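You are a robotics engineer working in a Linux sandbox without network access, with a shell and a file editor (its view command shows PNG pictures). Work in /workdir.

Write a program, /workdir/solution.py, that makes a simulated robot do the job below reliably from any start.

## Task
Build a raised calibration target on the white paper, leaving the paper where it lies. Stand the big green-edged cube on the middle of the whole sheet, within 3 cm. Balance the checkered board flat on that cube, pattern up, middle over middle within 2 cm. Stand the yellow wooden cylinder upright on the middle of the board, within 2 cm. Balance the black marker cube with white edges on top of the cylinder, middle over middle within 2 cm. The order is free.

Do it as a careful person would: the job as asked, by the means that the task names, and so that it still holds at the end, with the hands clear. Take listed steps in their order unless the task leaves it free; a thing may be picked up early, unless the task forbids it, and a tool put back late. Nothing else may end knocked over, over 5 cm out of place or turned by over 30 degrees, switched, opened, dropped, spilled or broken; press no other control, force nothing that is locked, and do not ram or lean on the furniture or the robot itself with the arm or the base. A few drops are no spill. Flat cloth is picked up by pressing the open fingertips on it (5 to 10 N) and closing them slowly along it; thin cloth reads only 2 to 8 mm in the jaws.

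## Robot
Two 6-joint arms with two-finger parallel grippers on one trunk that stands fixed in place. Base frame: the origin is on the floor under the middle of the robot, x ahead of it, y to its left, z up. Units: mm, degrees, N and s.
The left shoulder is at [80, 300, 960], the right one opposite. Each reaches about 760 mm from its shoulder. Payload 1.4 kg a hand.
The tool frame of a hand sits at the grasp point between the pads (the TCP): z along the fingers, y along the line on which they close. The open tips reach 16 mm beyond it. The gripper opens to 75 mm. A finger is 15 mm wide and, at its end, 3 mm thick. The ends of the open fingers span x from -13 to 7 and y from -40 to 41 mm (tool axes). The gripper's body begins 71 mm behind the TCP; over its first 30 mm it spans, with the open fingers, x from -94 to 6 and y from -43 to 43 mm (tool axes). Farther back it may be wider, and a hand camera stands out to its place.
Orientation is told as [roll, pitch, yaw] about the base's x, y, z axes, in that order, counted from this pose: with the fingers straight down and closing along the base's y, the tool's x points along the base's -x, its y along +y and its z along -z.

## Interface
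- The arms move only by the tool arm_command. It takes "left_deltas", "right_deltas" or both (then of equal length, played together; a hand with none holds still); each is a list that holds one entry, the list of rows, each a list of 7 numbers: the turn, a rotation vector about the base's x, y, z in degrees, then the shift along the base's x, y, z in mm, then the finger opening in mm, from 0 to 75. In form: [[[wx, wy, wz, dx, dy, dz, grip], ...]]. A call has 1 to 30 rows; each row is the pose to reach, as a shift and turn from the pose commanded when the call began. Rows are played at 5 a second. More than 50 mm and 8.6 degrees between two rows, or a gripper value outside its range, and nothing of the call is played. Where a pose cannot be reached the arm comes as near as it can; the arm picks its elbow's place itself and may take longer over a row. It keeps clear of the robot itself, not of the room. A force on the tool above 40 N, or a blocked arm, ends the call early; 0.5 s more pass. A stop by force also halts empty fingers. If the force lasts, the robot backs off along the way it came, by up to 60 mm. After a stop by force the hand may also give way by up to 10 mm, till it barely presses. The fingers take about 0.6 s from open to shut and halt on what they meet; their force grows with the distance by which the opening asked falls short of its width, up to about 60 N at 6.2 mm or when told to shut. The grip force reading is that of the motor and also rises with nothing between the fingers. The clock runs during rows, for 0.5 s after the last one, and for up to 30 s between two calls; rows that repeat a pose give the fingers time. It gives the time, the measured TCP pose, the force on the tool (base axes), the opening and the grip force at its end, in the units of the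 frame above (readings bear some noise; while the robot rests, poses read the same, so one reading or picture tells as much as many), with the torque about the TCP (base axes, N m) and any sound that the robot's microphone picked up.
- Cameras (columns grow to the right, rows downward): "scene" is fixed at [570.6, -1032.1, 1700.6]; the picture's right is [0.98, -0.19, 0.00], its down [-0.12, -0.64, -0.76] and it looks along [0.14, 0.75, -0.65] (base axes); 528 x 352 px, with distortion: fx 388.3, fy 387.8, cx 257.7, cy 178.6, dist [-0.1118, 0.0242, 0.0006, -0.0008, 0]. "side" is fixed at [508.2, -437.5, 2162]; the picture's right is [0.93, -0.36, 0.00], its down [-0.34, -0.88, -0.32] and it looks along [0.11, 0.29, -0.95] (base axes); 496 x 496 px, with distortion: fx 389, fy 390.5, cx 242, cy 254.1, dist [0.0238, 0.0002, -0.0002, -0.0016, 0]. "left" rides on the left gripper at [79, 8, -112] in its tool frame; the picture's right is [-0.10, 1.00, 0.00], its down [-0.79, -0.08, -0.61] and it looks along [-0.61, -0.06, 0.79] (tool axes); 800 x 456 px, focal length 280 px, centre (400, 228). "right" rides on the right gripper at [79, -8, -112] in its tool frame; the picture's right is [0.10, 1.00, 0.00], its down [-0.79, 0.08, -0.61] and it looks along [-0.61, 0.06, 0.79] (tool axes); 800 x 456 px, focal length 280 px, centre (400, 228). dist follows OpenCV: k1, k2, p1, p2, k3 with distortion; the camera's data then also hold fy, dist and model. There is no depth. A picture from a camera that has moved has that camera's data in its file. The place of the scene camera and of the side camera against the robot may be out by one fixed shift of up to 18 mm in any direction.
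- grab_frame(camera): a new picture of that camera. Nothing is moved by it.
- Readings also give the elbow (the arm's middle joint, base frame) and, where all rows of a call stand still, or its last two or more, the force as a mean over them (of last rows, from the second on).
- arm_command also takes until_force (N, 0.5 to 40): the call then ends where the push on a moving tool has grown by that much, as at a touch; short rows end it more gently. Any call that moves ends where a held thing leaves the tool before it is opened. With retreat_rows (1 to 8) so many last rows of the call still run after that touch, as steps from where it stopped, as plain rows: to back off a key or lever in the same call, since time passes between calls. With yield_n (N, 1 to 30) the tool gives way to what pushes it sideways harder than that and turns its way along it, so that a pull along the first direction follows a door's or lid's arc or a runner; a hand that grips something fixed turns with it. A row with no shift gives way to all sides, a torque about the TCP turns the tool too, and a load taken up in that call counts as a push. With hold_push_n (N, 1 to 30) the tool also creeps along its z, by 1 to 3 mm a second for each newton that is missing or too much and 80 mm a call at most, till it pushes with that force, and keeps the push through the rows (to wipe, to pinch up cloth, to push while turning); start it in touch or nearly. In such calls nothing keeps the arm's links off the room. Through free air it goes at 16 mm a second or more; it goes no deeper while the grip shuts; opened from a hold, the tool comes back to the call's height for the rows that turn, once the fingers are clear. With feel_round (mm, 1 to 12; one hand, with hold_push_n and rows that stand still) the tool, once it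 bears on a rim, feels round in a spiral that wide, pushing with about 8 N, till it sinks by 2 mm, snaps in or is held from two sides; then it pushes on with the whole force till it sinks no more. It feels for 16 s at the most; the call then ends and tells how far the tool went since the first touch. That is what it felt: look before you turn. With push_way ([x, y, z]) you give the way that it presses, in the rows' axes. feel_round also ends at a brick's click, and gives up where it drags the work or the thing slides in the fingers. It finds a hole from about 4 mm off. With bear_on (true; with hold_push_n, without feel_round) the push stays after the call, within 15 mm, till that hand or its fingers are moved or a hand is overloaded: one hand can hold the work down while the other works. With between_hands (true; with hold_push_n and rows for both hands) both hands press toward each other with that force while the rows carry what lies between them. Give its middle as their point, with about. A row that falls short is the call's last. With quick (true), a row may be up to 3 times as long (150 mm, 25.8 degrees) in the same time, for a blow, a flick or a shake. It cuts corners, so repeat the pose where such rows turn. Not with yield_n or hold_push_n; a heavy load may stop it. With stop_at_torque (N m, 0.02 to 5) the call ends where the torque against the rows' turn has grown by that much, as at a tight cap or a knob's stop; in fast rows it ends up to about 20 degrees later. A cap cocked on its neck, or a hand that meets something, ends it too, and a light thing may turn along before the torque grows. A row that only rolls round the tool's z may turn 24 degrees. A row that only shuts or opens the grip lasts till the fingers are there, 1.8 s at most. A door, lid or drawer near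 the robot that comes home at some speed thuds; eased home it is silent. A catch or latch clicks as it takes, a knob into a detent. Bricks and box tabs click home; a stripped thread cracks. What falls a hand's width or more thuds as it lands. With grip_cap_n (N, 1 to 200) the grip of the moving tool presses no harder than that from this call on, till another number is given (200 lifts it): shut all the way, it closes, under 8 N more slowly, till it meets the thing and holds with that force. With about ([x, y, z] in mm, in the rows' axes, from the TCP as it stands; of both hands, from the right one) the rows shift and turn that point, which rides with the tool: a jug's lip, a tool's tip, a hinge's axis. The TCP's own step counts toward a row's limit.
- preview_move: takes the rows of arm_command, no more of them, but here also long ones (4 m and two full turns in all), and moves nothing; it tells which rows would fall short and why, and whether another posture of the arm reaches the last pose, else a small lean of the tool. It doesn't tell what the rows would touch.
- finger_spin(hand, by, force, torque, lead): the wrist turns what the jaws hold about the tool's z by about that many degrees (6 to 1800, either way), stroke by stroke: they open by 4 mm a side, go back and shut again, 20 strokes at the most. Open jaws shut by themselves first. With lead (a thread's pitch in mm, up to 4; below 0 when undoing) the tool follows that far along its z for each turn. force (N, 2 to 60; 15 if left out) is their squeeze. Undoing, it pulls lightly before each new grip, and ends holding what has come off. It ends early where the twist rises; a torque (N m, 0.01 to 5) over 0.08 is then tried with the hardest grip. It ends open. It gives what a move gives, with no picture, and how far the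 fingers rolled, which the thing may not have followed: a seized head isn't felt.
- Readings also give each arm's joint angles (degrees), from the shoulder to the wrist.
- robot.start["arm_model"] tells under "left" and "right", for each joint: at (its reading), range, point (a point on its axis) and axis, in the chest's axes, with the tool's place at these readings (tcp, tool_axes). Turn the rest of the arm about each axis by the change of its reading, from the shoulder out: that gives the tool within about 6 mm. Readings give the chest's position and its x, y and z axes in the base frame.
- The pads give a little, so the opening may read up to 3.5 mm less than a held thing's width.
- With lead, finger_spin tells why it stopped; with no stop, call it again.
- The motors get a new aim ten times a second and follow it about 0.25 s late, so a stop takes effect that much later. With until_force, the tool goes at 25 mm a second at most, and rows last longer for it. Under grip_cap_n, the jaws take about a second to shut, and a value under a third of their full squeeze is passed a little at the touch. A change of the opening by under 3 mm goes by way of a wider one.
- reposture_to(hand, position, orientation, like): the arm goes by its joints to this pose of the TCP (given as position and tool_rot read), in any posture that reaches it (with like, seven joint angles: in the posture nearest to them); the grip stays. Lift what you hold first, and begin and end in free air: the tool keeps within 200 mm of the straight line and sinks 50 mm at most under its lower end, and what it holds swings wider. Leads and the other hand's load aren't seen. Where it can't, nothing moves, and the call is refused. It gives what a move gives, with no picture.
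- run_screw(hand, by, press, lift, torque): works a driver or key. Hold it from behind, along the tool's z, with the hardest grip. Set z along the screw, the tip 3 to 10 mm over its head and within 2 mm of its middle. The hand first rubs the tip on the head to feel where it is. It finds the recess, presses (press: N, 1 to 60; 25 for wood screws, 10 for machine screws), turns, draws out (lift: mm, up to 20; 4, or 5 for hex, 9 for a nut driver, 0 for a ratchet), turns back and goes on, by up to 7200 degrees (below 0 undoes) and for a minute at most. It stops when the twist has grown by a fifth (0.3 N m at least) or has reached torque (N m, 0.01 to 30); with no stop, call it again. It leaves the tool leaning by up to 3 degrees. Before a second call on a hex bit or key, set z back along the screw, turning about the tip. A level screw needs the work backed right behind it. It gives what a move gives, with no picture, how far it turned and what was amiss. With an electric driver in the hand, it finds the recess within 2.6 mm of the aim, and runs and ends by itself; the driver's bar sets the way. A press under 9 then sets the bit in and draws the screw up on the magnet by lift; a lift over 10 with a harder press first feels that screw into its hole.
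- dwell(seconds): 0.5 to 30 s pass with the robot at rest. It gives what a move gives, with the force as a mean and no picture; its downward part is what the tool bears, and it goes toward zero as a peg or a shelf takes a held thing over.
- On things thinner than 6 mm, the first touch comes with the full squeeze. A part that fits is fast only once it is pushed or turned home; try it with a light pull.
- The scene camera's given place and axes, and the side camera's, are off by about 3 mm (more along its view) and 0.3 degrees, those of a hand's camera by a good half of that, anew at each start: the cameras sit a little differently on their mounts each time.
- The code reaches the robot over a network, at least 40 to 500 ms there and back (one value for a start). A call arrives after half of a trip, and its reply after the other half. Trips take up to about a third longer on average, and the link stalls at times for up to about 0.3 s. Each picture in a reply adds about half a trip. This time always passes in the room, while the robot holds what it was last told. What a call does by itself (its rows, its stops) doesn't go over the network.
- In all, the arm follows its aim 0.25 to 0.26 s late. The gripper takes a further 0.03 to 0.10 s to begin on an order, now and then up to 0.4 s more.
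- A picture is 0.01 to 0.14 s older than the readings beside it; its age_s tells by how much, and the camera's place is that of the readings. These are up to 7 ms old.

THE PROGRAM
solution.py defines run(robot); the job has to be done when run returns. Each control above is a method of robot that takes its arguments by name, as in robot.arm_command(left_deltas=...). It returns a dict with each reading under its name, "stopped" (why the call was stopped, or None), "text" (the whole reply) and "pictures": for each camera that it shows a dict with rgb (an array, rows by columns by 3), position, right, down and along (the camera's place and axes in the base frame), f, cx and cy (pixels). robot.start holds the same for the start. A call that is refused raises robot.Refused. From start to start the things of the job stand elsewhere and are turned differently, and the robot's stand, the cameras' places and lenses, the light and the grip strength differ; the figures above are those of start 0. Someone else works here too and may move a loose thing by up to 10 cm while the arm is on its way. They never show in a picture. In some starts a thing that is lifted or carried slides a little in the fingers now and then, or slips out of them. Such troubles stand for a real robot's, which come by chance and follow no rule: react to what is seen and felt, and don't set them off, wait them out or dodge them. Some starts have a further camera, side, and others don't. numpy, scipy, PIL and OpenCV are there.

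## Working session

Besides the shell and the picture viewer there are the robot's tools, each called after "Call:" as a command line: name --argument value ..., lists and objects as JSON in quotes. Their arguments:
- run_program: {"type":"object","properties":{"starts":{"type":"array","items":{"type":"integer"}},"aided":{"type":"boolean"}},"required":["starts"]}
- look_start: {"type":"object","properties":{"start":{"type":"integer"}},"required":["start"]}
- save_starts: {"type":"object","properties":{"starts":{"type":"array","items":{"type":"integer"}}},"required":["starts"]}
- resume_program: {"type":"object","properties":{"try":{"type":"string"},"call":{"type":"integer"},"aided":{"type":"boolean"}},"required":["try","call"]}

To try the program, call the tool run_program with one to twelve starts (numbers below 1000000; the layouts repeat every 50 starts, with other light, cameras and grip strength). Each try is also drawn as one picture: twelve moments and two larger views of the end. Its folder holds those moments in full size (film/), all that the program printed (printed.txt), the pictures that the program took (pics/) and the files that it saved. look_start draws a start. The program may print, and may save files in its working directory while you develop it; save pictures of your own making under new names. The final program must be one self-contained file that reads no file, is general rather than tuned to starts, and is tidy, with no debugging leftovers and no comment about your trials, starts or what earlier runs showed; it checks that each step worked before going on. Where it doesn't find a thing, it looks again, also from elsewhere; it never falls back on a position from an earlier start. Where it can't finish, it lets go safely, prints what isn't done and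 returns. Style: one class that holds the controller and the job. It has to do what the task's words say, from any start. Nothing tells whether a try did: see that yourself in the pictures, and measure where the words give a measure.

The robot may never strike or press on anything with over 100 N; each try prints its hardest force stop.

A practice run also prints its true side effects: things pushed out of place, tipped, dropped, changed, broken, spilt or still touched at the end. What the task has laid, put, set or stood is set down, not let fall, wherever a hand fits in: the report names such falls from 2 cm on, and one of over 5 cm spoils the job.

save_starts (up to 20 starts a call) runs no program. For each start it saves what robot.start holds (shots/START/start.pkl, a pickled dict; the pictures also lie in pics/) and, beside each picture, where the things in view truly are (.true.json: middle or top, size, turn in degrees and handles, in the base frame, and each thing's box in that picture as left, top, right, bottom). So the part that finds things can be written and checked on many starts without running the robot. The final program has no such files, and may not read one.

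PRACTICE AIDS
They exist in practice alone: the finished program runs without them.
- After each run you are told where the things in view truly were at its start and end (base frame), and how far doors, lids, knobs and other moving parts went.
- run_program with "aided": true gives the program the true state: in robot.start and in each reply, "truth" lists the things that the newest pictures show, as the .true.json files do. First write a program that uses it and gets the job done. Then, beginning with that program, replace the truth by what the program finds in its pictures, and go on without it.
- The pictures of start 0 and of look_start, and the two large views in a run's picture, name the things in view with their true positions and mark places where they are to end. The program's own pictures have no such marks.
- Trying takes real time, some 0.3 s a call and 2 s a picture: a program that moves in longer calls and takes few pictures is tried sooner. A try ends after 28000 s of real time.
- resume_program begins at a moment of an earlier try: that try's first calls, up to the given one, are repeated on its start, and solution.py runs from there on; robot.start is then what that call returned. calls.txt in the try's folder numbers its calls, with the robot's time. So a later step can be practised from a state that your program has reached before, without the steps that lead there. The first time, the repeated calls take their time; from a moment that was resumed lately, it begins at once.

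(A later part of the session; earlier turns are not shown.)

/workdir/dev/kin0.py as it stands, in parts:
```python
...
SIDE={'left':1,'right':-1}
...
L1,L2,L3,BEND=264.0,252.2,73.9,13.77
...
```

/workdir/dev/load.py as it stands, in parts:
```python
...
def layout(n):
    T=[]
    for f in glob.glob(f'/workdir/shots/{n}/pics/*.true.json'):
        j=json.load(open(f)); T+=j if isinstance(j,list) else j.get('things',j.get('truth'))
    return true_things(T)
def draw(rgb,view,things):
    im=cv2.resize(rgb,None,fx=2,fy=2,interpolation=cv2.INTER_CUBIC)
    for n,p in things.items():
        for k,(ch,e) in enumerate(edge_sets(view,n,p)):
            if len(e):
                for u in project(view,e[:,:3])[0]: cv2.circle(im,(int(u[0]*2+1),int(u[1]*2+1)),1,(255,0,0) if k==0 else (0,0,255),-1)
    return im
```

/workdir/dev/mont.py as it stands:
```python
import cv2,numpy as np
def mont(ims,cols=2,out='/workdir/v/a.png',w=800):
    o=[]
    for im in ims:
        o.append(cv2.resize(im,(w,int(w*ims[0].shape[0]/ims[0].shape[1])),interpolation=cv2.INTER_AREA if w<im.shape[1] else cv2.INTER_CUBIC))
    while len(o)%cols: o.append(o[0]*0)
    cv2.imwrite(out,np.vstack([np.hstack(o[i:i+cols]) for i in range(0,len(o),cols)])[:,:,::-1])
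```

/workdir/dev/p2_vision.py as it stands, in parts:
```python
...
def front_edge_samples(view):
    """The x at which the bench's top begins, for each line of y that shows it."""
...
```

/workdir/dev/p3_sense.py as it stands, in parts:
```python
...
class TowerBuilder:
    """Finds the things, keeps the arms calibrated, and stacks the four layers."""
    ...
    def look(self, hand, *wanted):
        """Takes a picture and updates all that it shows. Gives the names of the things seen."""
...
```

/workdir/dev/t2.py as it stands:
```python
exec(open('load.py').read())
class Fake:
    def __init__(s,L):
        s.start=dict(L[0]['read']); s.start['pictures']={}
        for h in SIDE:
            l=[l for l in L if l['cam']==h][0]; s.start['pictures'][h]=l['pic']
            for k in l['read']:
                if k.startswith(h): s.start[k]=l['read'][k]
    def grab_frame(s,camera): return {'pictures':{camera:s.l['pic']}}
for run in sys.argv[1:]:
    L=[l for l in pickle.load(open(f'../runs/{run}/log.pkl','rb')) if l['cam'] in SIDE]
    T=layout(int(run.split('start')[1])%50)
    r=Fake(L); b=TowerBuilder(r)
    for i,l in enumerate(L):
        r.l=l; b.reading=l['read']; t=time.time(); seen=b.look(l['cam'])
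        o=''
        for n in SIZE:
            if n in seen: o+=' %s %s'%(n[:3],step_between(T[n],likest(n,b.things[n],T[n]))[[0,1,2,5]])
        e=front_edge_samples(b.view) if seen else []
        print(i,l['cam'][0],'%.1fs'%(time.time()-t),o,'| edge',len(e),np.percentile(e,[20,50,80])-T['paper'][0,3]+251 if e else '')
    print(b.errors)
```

```bash
cd /workdir/dev; python t2.py 005_start1 005_start14 004_start0 | cut -c1-230
```

```text
0 l 0.4s  pap [-7.8  0.5 -0.  -0.1] gre [-6.1 -1.6 -0.  -0.2] mar [-6.8 -0.9  0.   0. ] | edge 45 [-12.5 -12.  -11.5]
1 l 0.4s  pap [-7.2  2.   0.   0.1] gre [-7.2  1.  -0.   0.5] mar [-6.6  0.9  0.   0.3] cyl [-5.   0.1  0.  -0. ] | edge 71 [-9.5 -9.  -9. ]
2 l 0.5s  pap [-7.4  1.3  0.   0.1] boa [-6.4  0.  -0.   0.2] gre [-7.5  0.6 -0.   0.4] mar [-7.1  0.6  0.1  0.3] cyl [-5.7  0.1  0.  -0. ] | edge 76 [-12.  -11.5 -11. ]
3 l 0.2s  pap [-7.6  1.7  0.   0.2] gre [-7.7  1.2 -0.1  0.4] mar [-7.5  1.   0.1  0.4] | edge 41 [-7.5 -7.  -6.5]
4 l 0.2s  pap [-7.6  1.7  0.   0.2] boa [-6.9  0.3 -0.   0.2] mar [-7.5  0.9  0.1  0.4] | edge 31 [-10.5 -10.5 -10. ]
5 l 0.3s  pap [-7.6  1.6  0.   0.2] gre [-7.7  1.2 -0.1  0.4] mar [-7.5  1.   0.1  0.4] | edge 66 [-14.5 -14.  -13.5]
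6 l 0.3s  pap [-7.5  1.7  0.   0.2] boa [-6.9  0.4 -0.   0.1] gre [-7.7  1.3 -0.1  0.5] mar [-7.5  1.   0.1  0.4] | edge 31 [-8.5 -8.  -8. ]
7 l 0.3s  pap [-7.4  1.7  0.   0.3] boa [-6.7  0.3 -0.1  0.1] gre [-7.7  1.3 -0.1  0.5] mar [-7.4  0.9  0.2  0.4] | edge 73 [-13.  -12.5 -12.5]
8 l 0.2s  pap [-7.9  1.2  0.   0.3] boa [-7.5 -0.  -0.1  0.2] cyl [-5.9  0.1  0.   0. ] | edge 26 [-9.  -8.5 -8.5]
9 l 0.2s  pap [-7.8  1.4  0.   0.3] gre [-7.9  1.  -0.1  0.4] mar [-7.8  0.6  0.2  0.4] | edge 53 [-13. -12. -12.]
10 l 0.3s  pap [-7.9  1.7  0.   0.3] boa [-7.5  0.3 -0.1  0.2] gre [-7.9  1.3 -0.2  0.5] mar [-7.8  0.8  0.2  0.5] cyl [-6.4  0.6  0.1  0. ] | edge 3 [ 81.9  91.5 106.2]
11 l 0.2s  pap [-7.8  1.6  0.   0.3] gre [-7.8  1.2 -0.2  0.5] | edge 1 [180. 180. 180.]
12 l 0.2s  pap [-8.1  1.4  0.   0.2] boa [-8.2  0.5 -0.1  0. ] | edge 1 [168.5 168.5 168.5]
13 l 0.2s  pap [-8.2  1.5  0.   0.2] boa [-8.3  0.7 -0.1  0. ] mar [-8.1  0.9  0.2  0.4] | edge 94 [-11.  -11.  -10.5]
14 l 0.2s  pap [-8.2  1.5  0.   0.2] boa [-8.3  0.7 -0.1  0. ] gre [-8.   1.3 -0.1  0.4] mar [-8.1  0.9  0.2  0.4] | edge 60 [-8.5 -8.5 -8.5]
15 l 0.3s  pap [-8.2  1.3  0.   0.2] boa [-8.4  0.6 -0.1  0. ] gre [-7.9  1.1 -0.1  0.4] cyl [-7.2  0.3  0.1  0. ] | edge 1 [168.5 168.5 168.5]
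16 r 0.2s  pap [-2.4  3.7 -0.   0.4] boa [-2.   2.8 -0.1  0.2] cyl [-1.3  3.4  0.1  0. ] | edge 14 [-3.5 -3.5 -3.5]
17 r 0.2s  pap [-2.9  3.2 -0.1  0.3] gre [-3.1  3.  -0.1  0.5] mar [-3.   2.4  0.2  0.5] | edge 43 [-9.5 -9.5 -9.5]
18 r 0.2s  pap [-4.1  3.1 -0.1  0.4] boa [-3.4  1.9 -0.1  0.2] gre [-4.8  2.8 -0.1  0.5] cyl [-2.5  2.7  0.1  0. ] | edge 0 
19 r 0.3s  pap [-3.7  3.3 -0.1  0.4] boa [-2.9  2.2 -0.1  0.3] mar [-4.1  2.1  0.2  0.6] blu [-2.   3.3  0.  -0.3] | edge 51 [-5.  -4.5 -4. ]
20 r 0.2s  pap [-3.6  3.7 -0.1  0.5] gre [-4.7  3.5 -0.1  0.6] mar [-4.1  2.3  0.2  0.7] | edge 34 [-12.2 -10.5 -10. ]
21 r 0.2s  pap [-3.5  3.9 -0.1  0.5] gre [-4.5  3.6 -0.1  0.6] mar [-4.   2.4  0.2  0.6] cyl [-1.7  3.4  0.1 -0. ] | edge 48 [-8.  -7.5 -7. ]
22 r 0.2s  pap [-3.5  3.8 -0.1  0.5] boa [-2.6  2.6 -0.1  0.3] gre [-4.5  3.6 -0.1  0.6] | edge 66 [-5.5 -4.5 -4. ]
23 r 0.2s  pap [-3.4  3.8 -0.1  0.5] boa [-2.6  2.6 -0.1  0.3] gre [-4.5  3.5 -0.1  0.6] cyl [-1.8  3.5  0.1  0. ] | edge 0 
24 r 0.2s  pap [-3.5  4.  -0.1  0.5] gre [-4.6  3.8 -0.1  0.6] mar [-4.   2.5  0.2  0.6] | edge 35 [-9.  -8.5 -8.5]
25 r 0.3s  pap [-3.4  4.  -0.1  0.5] boa [-2.4  2.6 -0.1  0.3] mar [-4.   2.5  0.2  0.7] | edge 76 [-6.5 -5.5 -5. ]
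26 r 0.2s  pap [-3.5  3.9 -0.1  0.5] boa [-2.5  2.6 -0.1  0.3] gre [-4.6  3.7 -0.1  0.6] | edge 18 [-5.  -4.5 -4. ]
27 r 0.3s  pap [-3.5  3.9 -0.1  0.5] boa [-2.5  2.6 -0.1  0.3] gre [-4.6  3.7 -0.1  0.6] mar [-4.1  2.5  0.2  0.6] cyl [-1.8  3.8  0.2 -0. ] | edge 62 [-6.  -5.5 -5. ]
28 r 0.2s  pap [-3.4  3.9 -0.1  0.5] boa [-2.4  2.6 -0.2  0.4] cyl [-1.7  3.8  0.2  0. ] | edge 25 [-5.5 -5.5 -5.5]
29 r 0.2s  pap [-3.5  3.8 -0.1  0.5] mar [-4.1  2.5  0.2  0.6] | edge 23 [-6.  -5.5 -5.5]
30 r 0.3s  pap [-3.6  3.7 -0.1  0.5] boa [-2.7  2.4 -0.2  0.3] mar [-4.2  2.4  0.2  0.6] cyl [-1.9  3.5  0.2  0. ] | edge 76 [-6.  -5.  -4.5]
31 r 0.3s  pap [-3.6  3.7 -0.1  0.5] boa [-2.6  2.4 -0.1  0.3] gre [-4.7  3.6 -0.1  0.6] mar [-4.2  2.5  0.2  0.6] | edge 83 [-7.  -6.  -5.5]
{'left': array([ 0.1,  0.4,  0.2,  2.4,  0.2, -4. ,  3.7, -0.1, -1.7,  0.1, -0.5,  0. , -0.7, -0.2, -1.7,  0.2, -0.2,  0. ,  0. ,  0. ,  0. ,  0.1, -0. ,  0. ]), 'right': array([-0.2,  0.2,  0.5, -0.6,  1.6,  1.8, -3.4,  0. ,  0.2
0 l 0.2s  | edge 0 
1 l 0.2s  gre [-7.8 -4.  -0.  -2.5] | edge 1 [227.5 227.5 227.5]
2 l 0.2s  pap [-4.3 -1.6  0.   0.6] gre [-6.1 -2.6 -0.   0.4] | edge 0 
3 l 0.1s  pap [-6.9 -4.  -0.   0.1] gre [-6.3 -4.3  0.  -0. ] | edge 0 
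4 l 0.3s  mar [-12.9  -9.4   0.1  -0.8] | edge 38 [-13.3 -13.  -12. ]
5 l 0.5s  pap [-11.7  -7.   -0.   -0.1] boa [-11.2  -8.9   0.   -0.1] mar [-10.3  -6.2  -0.   -0.6] cyl [-8.7 -9.3 -0.  -0. ] | edge 57 [-14.5 -14.5 -14.5]
6 l 0.2s  pap [-11.6  -6.2  -0.   -0.1] gre [-9.6 -6.4  0.  -0.2] | edge 0 
7 l 0.2s  pap [-11.8  -6.2  -0.   -0.1] gre [-9.7 -6.5  0.  -0.2] | edge 0 
8 l 0.2s  pap [-12.5  -6.9  -0.   -0.2] boa [-12.8  -8.1   0.   -0.4] | edge 0 
9 l 0.2s  pap [-12.   -6.5  -0.   -0.2] mar [-10.9  -5.9  -0.   -0.7] | edge 71 [-13.5 -13.5 -12.5]
10 l 0.2s  pap [-11.9  -6.3  -0.   -0.1] gre [-9.3 -6.6  0.1 -0.3] | edge 0 
11 l 0.2s  pap [-12.   -6.    0.   -0.1] boa [-12.4  -7.3  -0.   -0.3] mar [-10.8  -5.7  -0.   -0.7] | edge 36 [-14.5 -14.  -13.5]
12 l 0.3s  boa [-12.9  -7.2   0.   -0.4] cyl [-10.6  -7.2  -0.   -0. ] | edge 4 [ 63.   65.  123.2]
13 l 0.2s  pap [-11.9  -5.8   0.   -0.1] gre [-9.6 -6.   0.1 -0.2] | edge 0 
14 l 0.3s  pap [-11.5  -6.3   0.   -0.1] boa [-12.9  -7.1  -0.   -0.4] gre [-9.  -6.2  0.  -0.2] mar [-10.8  -6.    0.   -0.8] cyl [-10.9  -7.3  -0.    0. ] | edge 0 
15 l 0.2s  pap [-11.5  -6.1   0.   -0.1] gre [-9.  -6.1  0.  -0.2] | edge 0 
16 r 0.2s  pap [-9.1 -1.3  0.   0.2] mar [-8.2 -2.   0.  -0.5] | edge 23 [-9.5 -8.5 -8.2]
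17 r 0.2s  pap [-8.6 -0.7  0.   0.3] mar [-7.8 -1.9  0.  -0.3] cyl [-6.7 -1.6 -0.1 -0. ] | edge 26 [-10.   -9.5  -8.5]
18 r 0.4s  pap [-9.1 -0.9 -0.   0.3] boa [-8.7 -2.1 -0.   0. ] mar [-8.6 -1.5  0.1 -0.4] | edge 11 [-10. -10. -10.]
19 r 0.3s  pap [-8.8 -0.6 -0.   0.3] boa [-8.2 -1.7 -0.   0.1] gre [-9.2 -1.1  0.   0.1] mar [-8.4 -1.3  0.1 -0.4] cyl [-7.2 -1.3 -0.1  0. ] | edge 12 [-9.5 -9.5 -9.5]
20 r 0.2s  boa [-8.5 -1.7 -0.   0. ] | edge 14 [-10.  -10.   -8.3]
21 r 0.3s  pap [-8.8 -0.6 -0.1  0.3] boa [-8.5 -1.6 -0.   0. ] gre [-8.9 -1.1  0.   0.1] mar [-8.4 -1.1  0.1 -0.4] | edge 10 [-9.5 -9.  -9. ]
22 r 0.2s  pap [-8.8 -0.5 -0.1  0.3] boa [-8.4 -1.5 -0.   0.1] mar [-8.5 -1.   0.1 -0.4] cyl [-7.3 -1.1 -0.1 -0. ] | edge 1 [-9.5 -9.5 -9.5]
23 r 0.2s  pap [-8.9 -0.6 -0.   0.3] boa [-8.5 -1.5 -0.   0.1] cyl [-7.4 -1.1 -0.1 -0. ] | edge 0 
24 r 0.2s  boa [-8.5 -1.5 -0.   0.1] | edge 6 [-10. -10. -10.]
25 r 0.2s  pap [-9.  -0.8 -0.   0.3] boa [-8.6 -1.6  0.   0.1] cyl [-7.4 -1.2 -0.1  0. ] | edge 0 
26 r 0.2s  pap [-9.  -0.7 -0.   0.3] boa [-8.6 -1.5  0.   0.1] cyl [-7.4 -1.1 -0.1  0. ] | edge 0 
27 r 0.2s  pap [-9.2 -0.9 -0.   0.2] boa [-9.  -1.7  0.   0. ] mar [-8.9 -1.2  0.1 -0.4] cyl [-7.7 -1.2 -0.1  0. ] | edge 41 [-11.5 -11.5 -11.5]
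28 r 0.2s  boa [-9.2 -1.8  0.   0. ] | edge 1 [-10.5 -10.5 -10.5]
29 r 0.2s  pap [-9.4 -1.1 -0.   0.2] boa [-9.2 -1.8  0.   0. ] cyl [-7.8 -1.4 -0.1  0. ] | edge 6 [-10. -10. -10.]
30 r 0.2s  pap [-9.5 -1.1 -0.   0.2] mar [-9.1 -1.2  0.1 -0.4] cyl [-7.8 -1.3 -0.1  0. ] | edge 97 [-11.5 -11.  -11. ]
31 r 0.3s  pap [-9.3 -1.1 -0.   0.2] boa [-9.2 -1.7 -0.   0. ] gre [-9.1 -1.4 -0.   0. ] mar [-8.9 -1.2  0.2 -0.5] cyl [-7.7 -1.3 -0.1  0. ] | edge 69 [-14.5 -14.5 -14. ]
{'left': array([ 0.2,  0.7,  0.5,  2.1, -0.8,  3.9,  0.9,  2.4, -1.7,  0.2, -0.9,  0. ,  2.7, -0.3, -3. ,  0.1, -0. , -0. ,  0.1, -0. , -0. , -0. ,  0. ,  0. ]), 'right': array([-0.3,  0. ,  0.2,  2.1,  0.6, -2.2, -0.7, -2.4, -1.4
0 r 0.3s  pap [-10.3   7.9   0.1   4.2] cyl [17.7  2.6 -0.1 -0. ] | edge 2 [117.6 117.8 117.9]
1 r 0.3s  pap [0.9 3.7 0.1 2.3] mar [ 3.2 -2.1 -0.   2.5] cyl [16.9 -0.2 -0.1 -0. ] | edge 0 
2 r 0.2s  pap [ 9.8 -0.1  0.1  0.4] mar [10.2 -0.   0.1  0.6] cyl [14.9 -2.2 -0.2  0. ] | edge 52 [  9.5 124.2 125. ]
3 r 0.3s  pap [9.8 0.4 0.2 0.3] blu [12.1 -0.5  0.  -0.2] | edge 0 
4 r 0.3s  pap [10.9 -0.2  0.2  0.1] gre [11.6  1.5 -0.1  0.1] mar [11.2  0.7  0.   0.2] | edge 22 [10.5 10.5 10.5]
5 r 0.2s  pap [10.8 -1.2  0.2  0.1] mar [11.1 -0.6  0.1  0.2] cyl [13.8 -2.8 -0.3  0. ] | edge 23 [126. 126. 126.]
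6 l 0.4s  pap [5.9 1.2 0.1 0.2] boa [-25.4  16.    0.   90.3] mar [6.  0.8 0.1 0.3] cyl [ 8.6 -1.2 -0.2 -0. ] | edge 48 [  5.5  57.5 120. ]
7 l 0.4s  pap [5.5 1.1 0.1 0.2] mar [5.6 0.7 0.1 0.3] cyl [ 7.7 -1.4 -0.1 -0. ] | edge 48 [  5.  121.  121.5]
8 l 0.2s  pap [5.  1.1 0.1 0.2] mar [5.2 0.5 0.1 0.4] | edge 31 [3.5 4.  4. ]
9 l 0.2s  pap [5.1 0.6 0.1 0.2] cyl [ 7.2 -1.9 -0.1 -0. ] | edge 42 [  5.5 123.8 124.5]
10 l 0.2s  pap [5.3 0.4 0.1 0.2] mar [5.5 0.3 0.  0.3] cyl [ 7.4 -2.2 -0.1  0. ] | edge 41 [  3.5 145.5 148. ]
11 l 0.2s  pap [4.7 1.8 0.1 0.4] cyl [ 7.8 -1.3 -0.1 -0. ] | edge 0 
12 l 0.3s  pap [5.3 1.6 0.1 0.3] gre [ 4.7  2.1 -0.   0.5] mar [5.4 1.1 0.  0.4] cyl [ 7.7 -1.4 -0.1  0. ] | edge 74 [  2.    2.5 134.5]
13 r 0.2s  pap [5.4 1.7 0.1 0.3] gre [ 4.7  1.8 -0.1  0.6] | edge 17 [6.1 6.5 6.5]
14 l 0.2s  pap [5.4 1.7 0.1 0.3] boa [-25.8  16.5   0.   90.3] cyl [ 8.  -1.4 -0.1 -0. ] | edge 7 [119.5 119.5 119.5]
15 r 0.2s  pap [5.2 1.7 0.2 0.3] gre [ 4.7  1.8 -0.1  0.5] | edge 17 [6.5 6.5 7. ]
16 r 0.2s  pap [5.1 1.6 0.2 0.3] gre [ 4.8  1.7 -0.1  0.5] | edge 17 [6.1 6.5 6.5]
17 r 0.2s  pap [5.1 1.6 0.2 0.3] gre [ 4.8  1.6 -0.1  0.5] | edge 17 [6.5 7.  7.5]
{'left': array([ 0. ,  0.3,  0.4,  0.3,  1.4,  1.7,  6.2, -1.1,  0.2,  0. , -0.3,  0. ,  0.4, -0.3, -1.2,  0. ,  0. ,  0. , -0. , -0. , -0. , -0. , -0. ,  0. ]), 'right': array([ 0.2,  0.1, -0.2, -3. , -1. , -3.8, -6.4,  1.1,  1.2
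```

```bash
cd /workdir/dev; cat > t3.py <<'EOF'
exec(open('load.py').read())
L=pickle.load(open('../runs/005_start3/log.pkl','rb')); L2=pickle.load(open('../runs/005_start14/log.pkl','rb'))
mont([L[i]['pic']['rgb'] for i in (9,10,11,18)]+[L2[i]['pic']['rgb'] for i in (5,20)],2)
EOF
python t3.py
```

```text
(no output)
```

View /workdir/v/a.png

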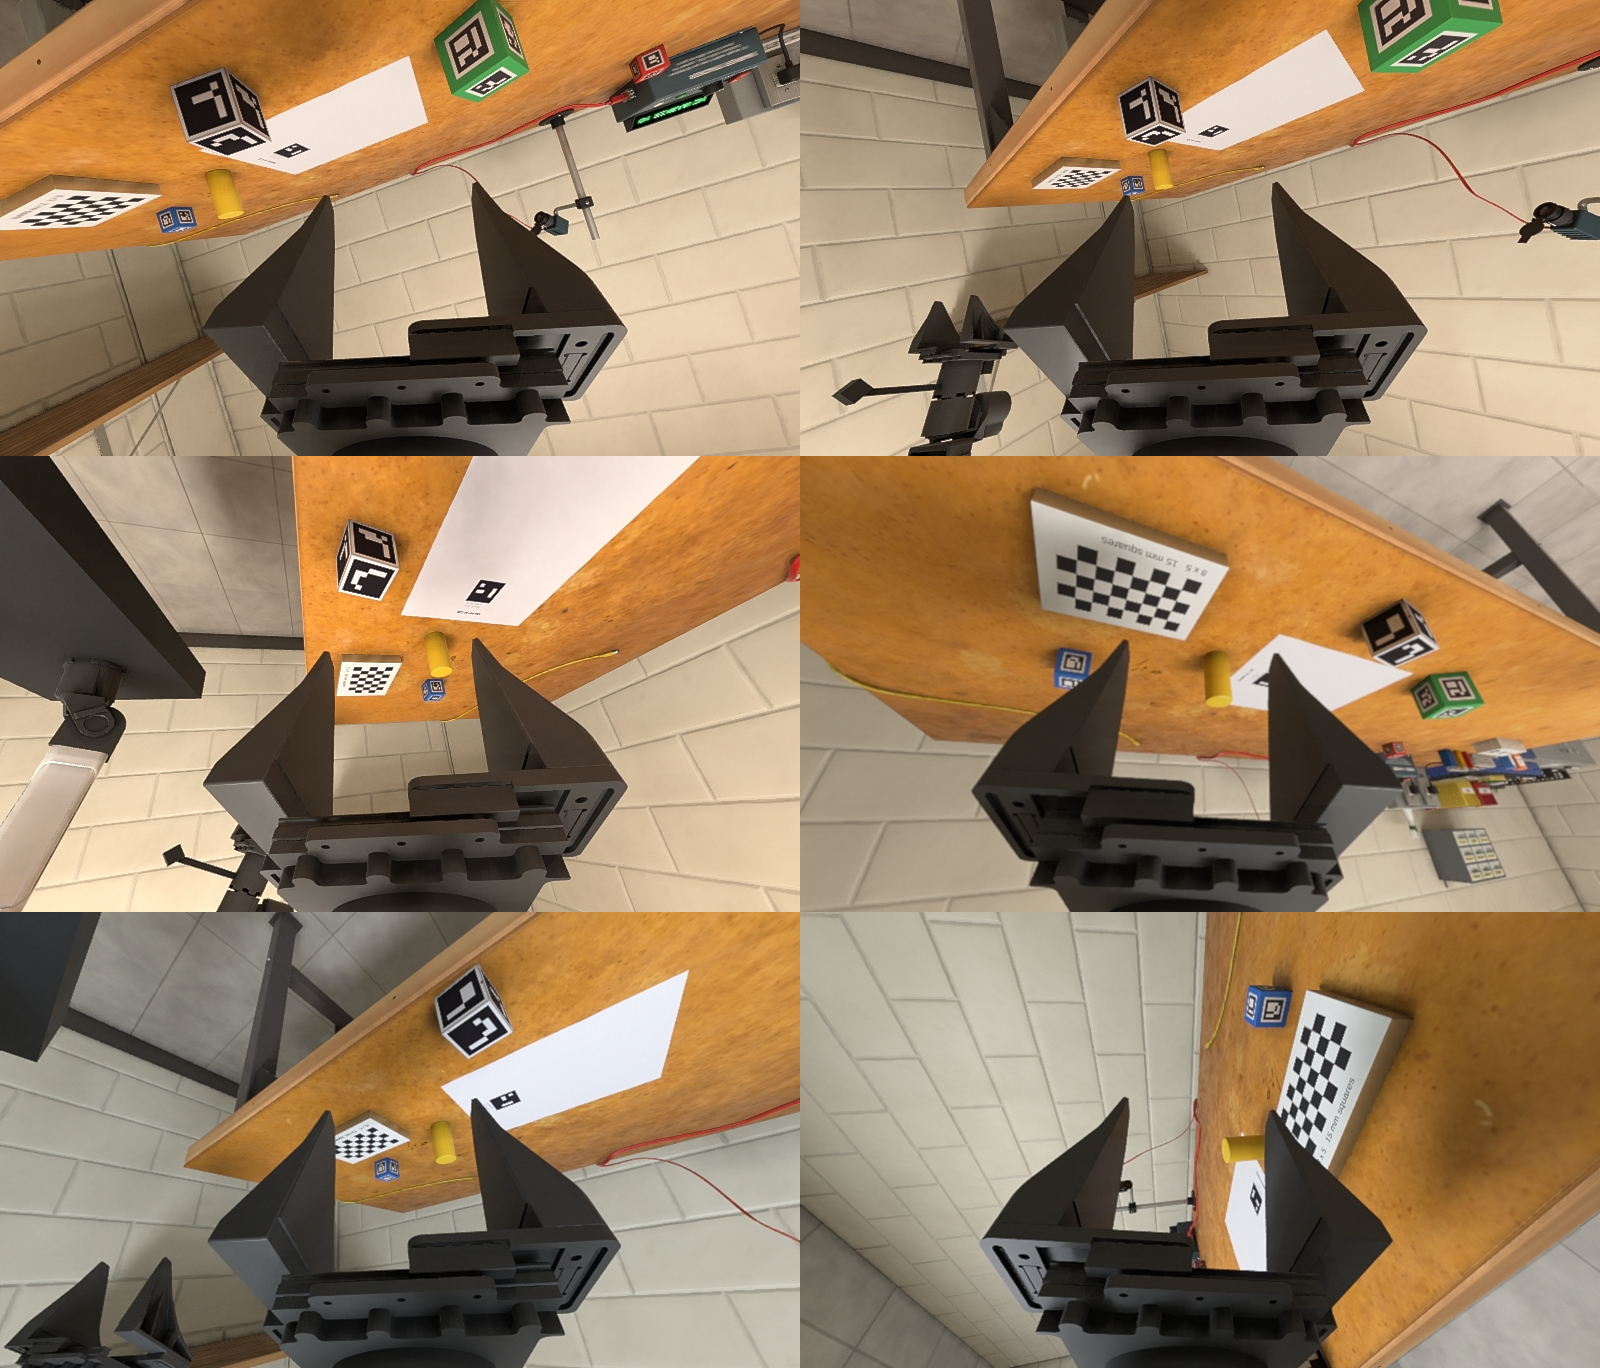

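```bash
cd /workdir/dev; cat > t3.py <<'EOF'
exec(open('t2.py').read().split('for run in')[0])
rows=[]
for run in ['005_start1','005_start3','005_start14']:
    L=[l for l in pickle.load(open(f'../runs/{run}/log.pkl','rb')) if l['cam'] in SIDE]
    T=layout(int(run.split('start')[1])%50)
    r=Fake(L); b=TowerBuilder(r)
    for i,l in enumerate(L):
        r.l=l; b.reading=l['read']; seen=b.look(l['cam'])
        e=front_edge_samples(b.view) if seen else []
        if len(e)>12 and 'paper' in b.things:
            c=b.view['pose'][:3,3]; m=np.median(e); rows.append(((m-c[0])/(c[2]-860),m-b.things['paper'][0,3]+251))
for r in sorted(rows): print('%.2f %.1f'%r,end=' | ')
L=pickle.load(open('../runs/004_start0/log.pkl','rb'))
for l in L: print(l['cam'],[ (t['centre'],t['yaw']) for t in l['truth'] or [] if 'board' in t['name']])
EOF
python t3.py
```

```text
-0.40 1.1 | -0.29 -5.0 | -0.12 0.6 | -0.08 0.3 | -0.06 0.2 | -0.05 -0.6 | 0.01 -0.3 | 0.02 -0.8 | 0.06 -0.6 | 0.09 -2.0 | 0.09 0.6 | 0.10 -0.5 | 0.12 -0.9 | 0.12 -2.2 | 0.18 -0.8 | 0.18 -0.8 | 0.23 -1.1 | 0.23 -1.3 | 0.25 -1.1 | 0.29 -1.3 | 0.29 -1.1 | 0.30 -1.4 | 0.30 -2.0 | 0.31 -1.5 | 0.36 -1.9 | 0.36 -1.2 | 0.37 -2.0 | 0.38 -0.5 | 0.39 -0.6 | 0.41 -1.5 | 0.41 -1.0 | 0.42 -2.1 | 0.44 -1.5 | 0.48 -2.4 | 0.49 -1.8 | 0.50 -2.3 | 0.51 -2.1 | 0.52 -2.6 | 0.52 -2.9 | 0.53 -2.8 | 0.54 -2.5 | 0.55 -2.5 | 0.56 -2.8 | 0.57 -4.0 | 0.57 -2.2 | 0.58 -1.0 | 0.64 -2.0 | 0.67 -2.8 | 0.83 -4.2 | 0.84 -5.1 | 0.86 -5.0 | 0.88 -4.8 | 0.91 -4.1 | 0.95 -4.2 | 1.00 -6.6 | 1.01 -6.9 | 1.04 -5.2 | 1.05 -5.1 | 1.16 -6.4 | right [([426.0, -257.0, 869.0], -90.0)]
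right [([426.0, -257.0, 869.0], -90.0)]
right [([426.0, -257.0, 869.0], -90.0)]
right [([426.0, -257.0, 869.0], -90.0)]
right [([426.0, -257.0, 869.0], -90.0)]
right [([426.0, -257.0, 869.0], -90.0)]
left [([426.0, -257.0, 869.0], -90.0)]
left [([426.0, -257.0, 869.0], -90.0)]
left [([426.0, -257.0, 869.0], -90.0)]
left [([426.0, -257.0, 869.0], -90.0)]
left [([426.0, -257.0, 869.0], -90.0)]
left [([426.0, -257.0, 869.0], -90.0)]
left [([426.0, -257.0, 869.0], -90.0)]
right [([426.0, -257.0, 869.0], -90.0)]
left [([426.0, -257.0, 869.0], -90.0)]
right [([426.0, -257.0, 869.0], -90.0)]
right [([426.0, -257.0, 869.0], -90.0)]
right [([426.0, -257.0, 869.0], -90.0)]
scene [([426.0, -257.0, 869.0], -90.0)]
side [([426.0, -257.0, 869.0], -90.0)]
```

```bash
cd /workdir/dev; cat > t3.py <<'EOF'
exec(open('t2.py').read().split('for run in')[0])
L=[l for l in pickle.load(open(f'../runs/004_start0/log.pkl','rb')) if l['cam'] in SIDE]
r=Fake(L); b=TowerBuilder(r); ims=[]
for i,l in enumerate(L[:8]):
    r.l=l; b.reading=l['read']; seen=b.look(l['cam'])
    if i in (0,2,5,6): ims.append(draw(l['pic']['rgb'],b.view,b.things))
mont(ims,2)
EOF
python t3.py
```

```text
(no output)
```

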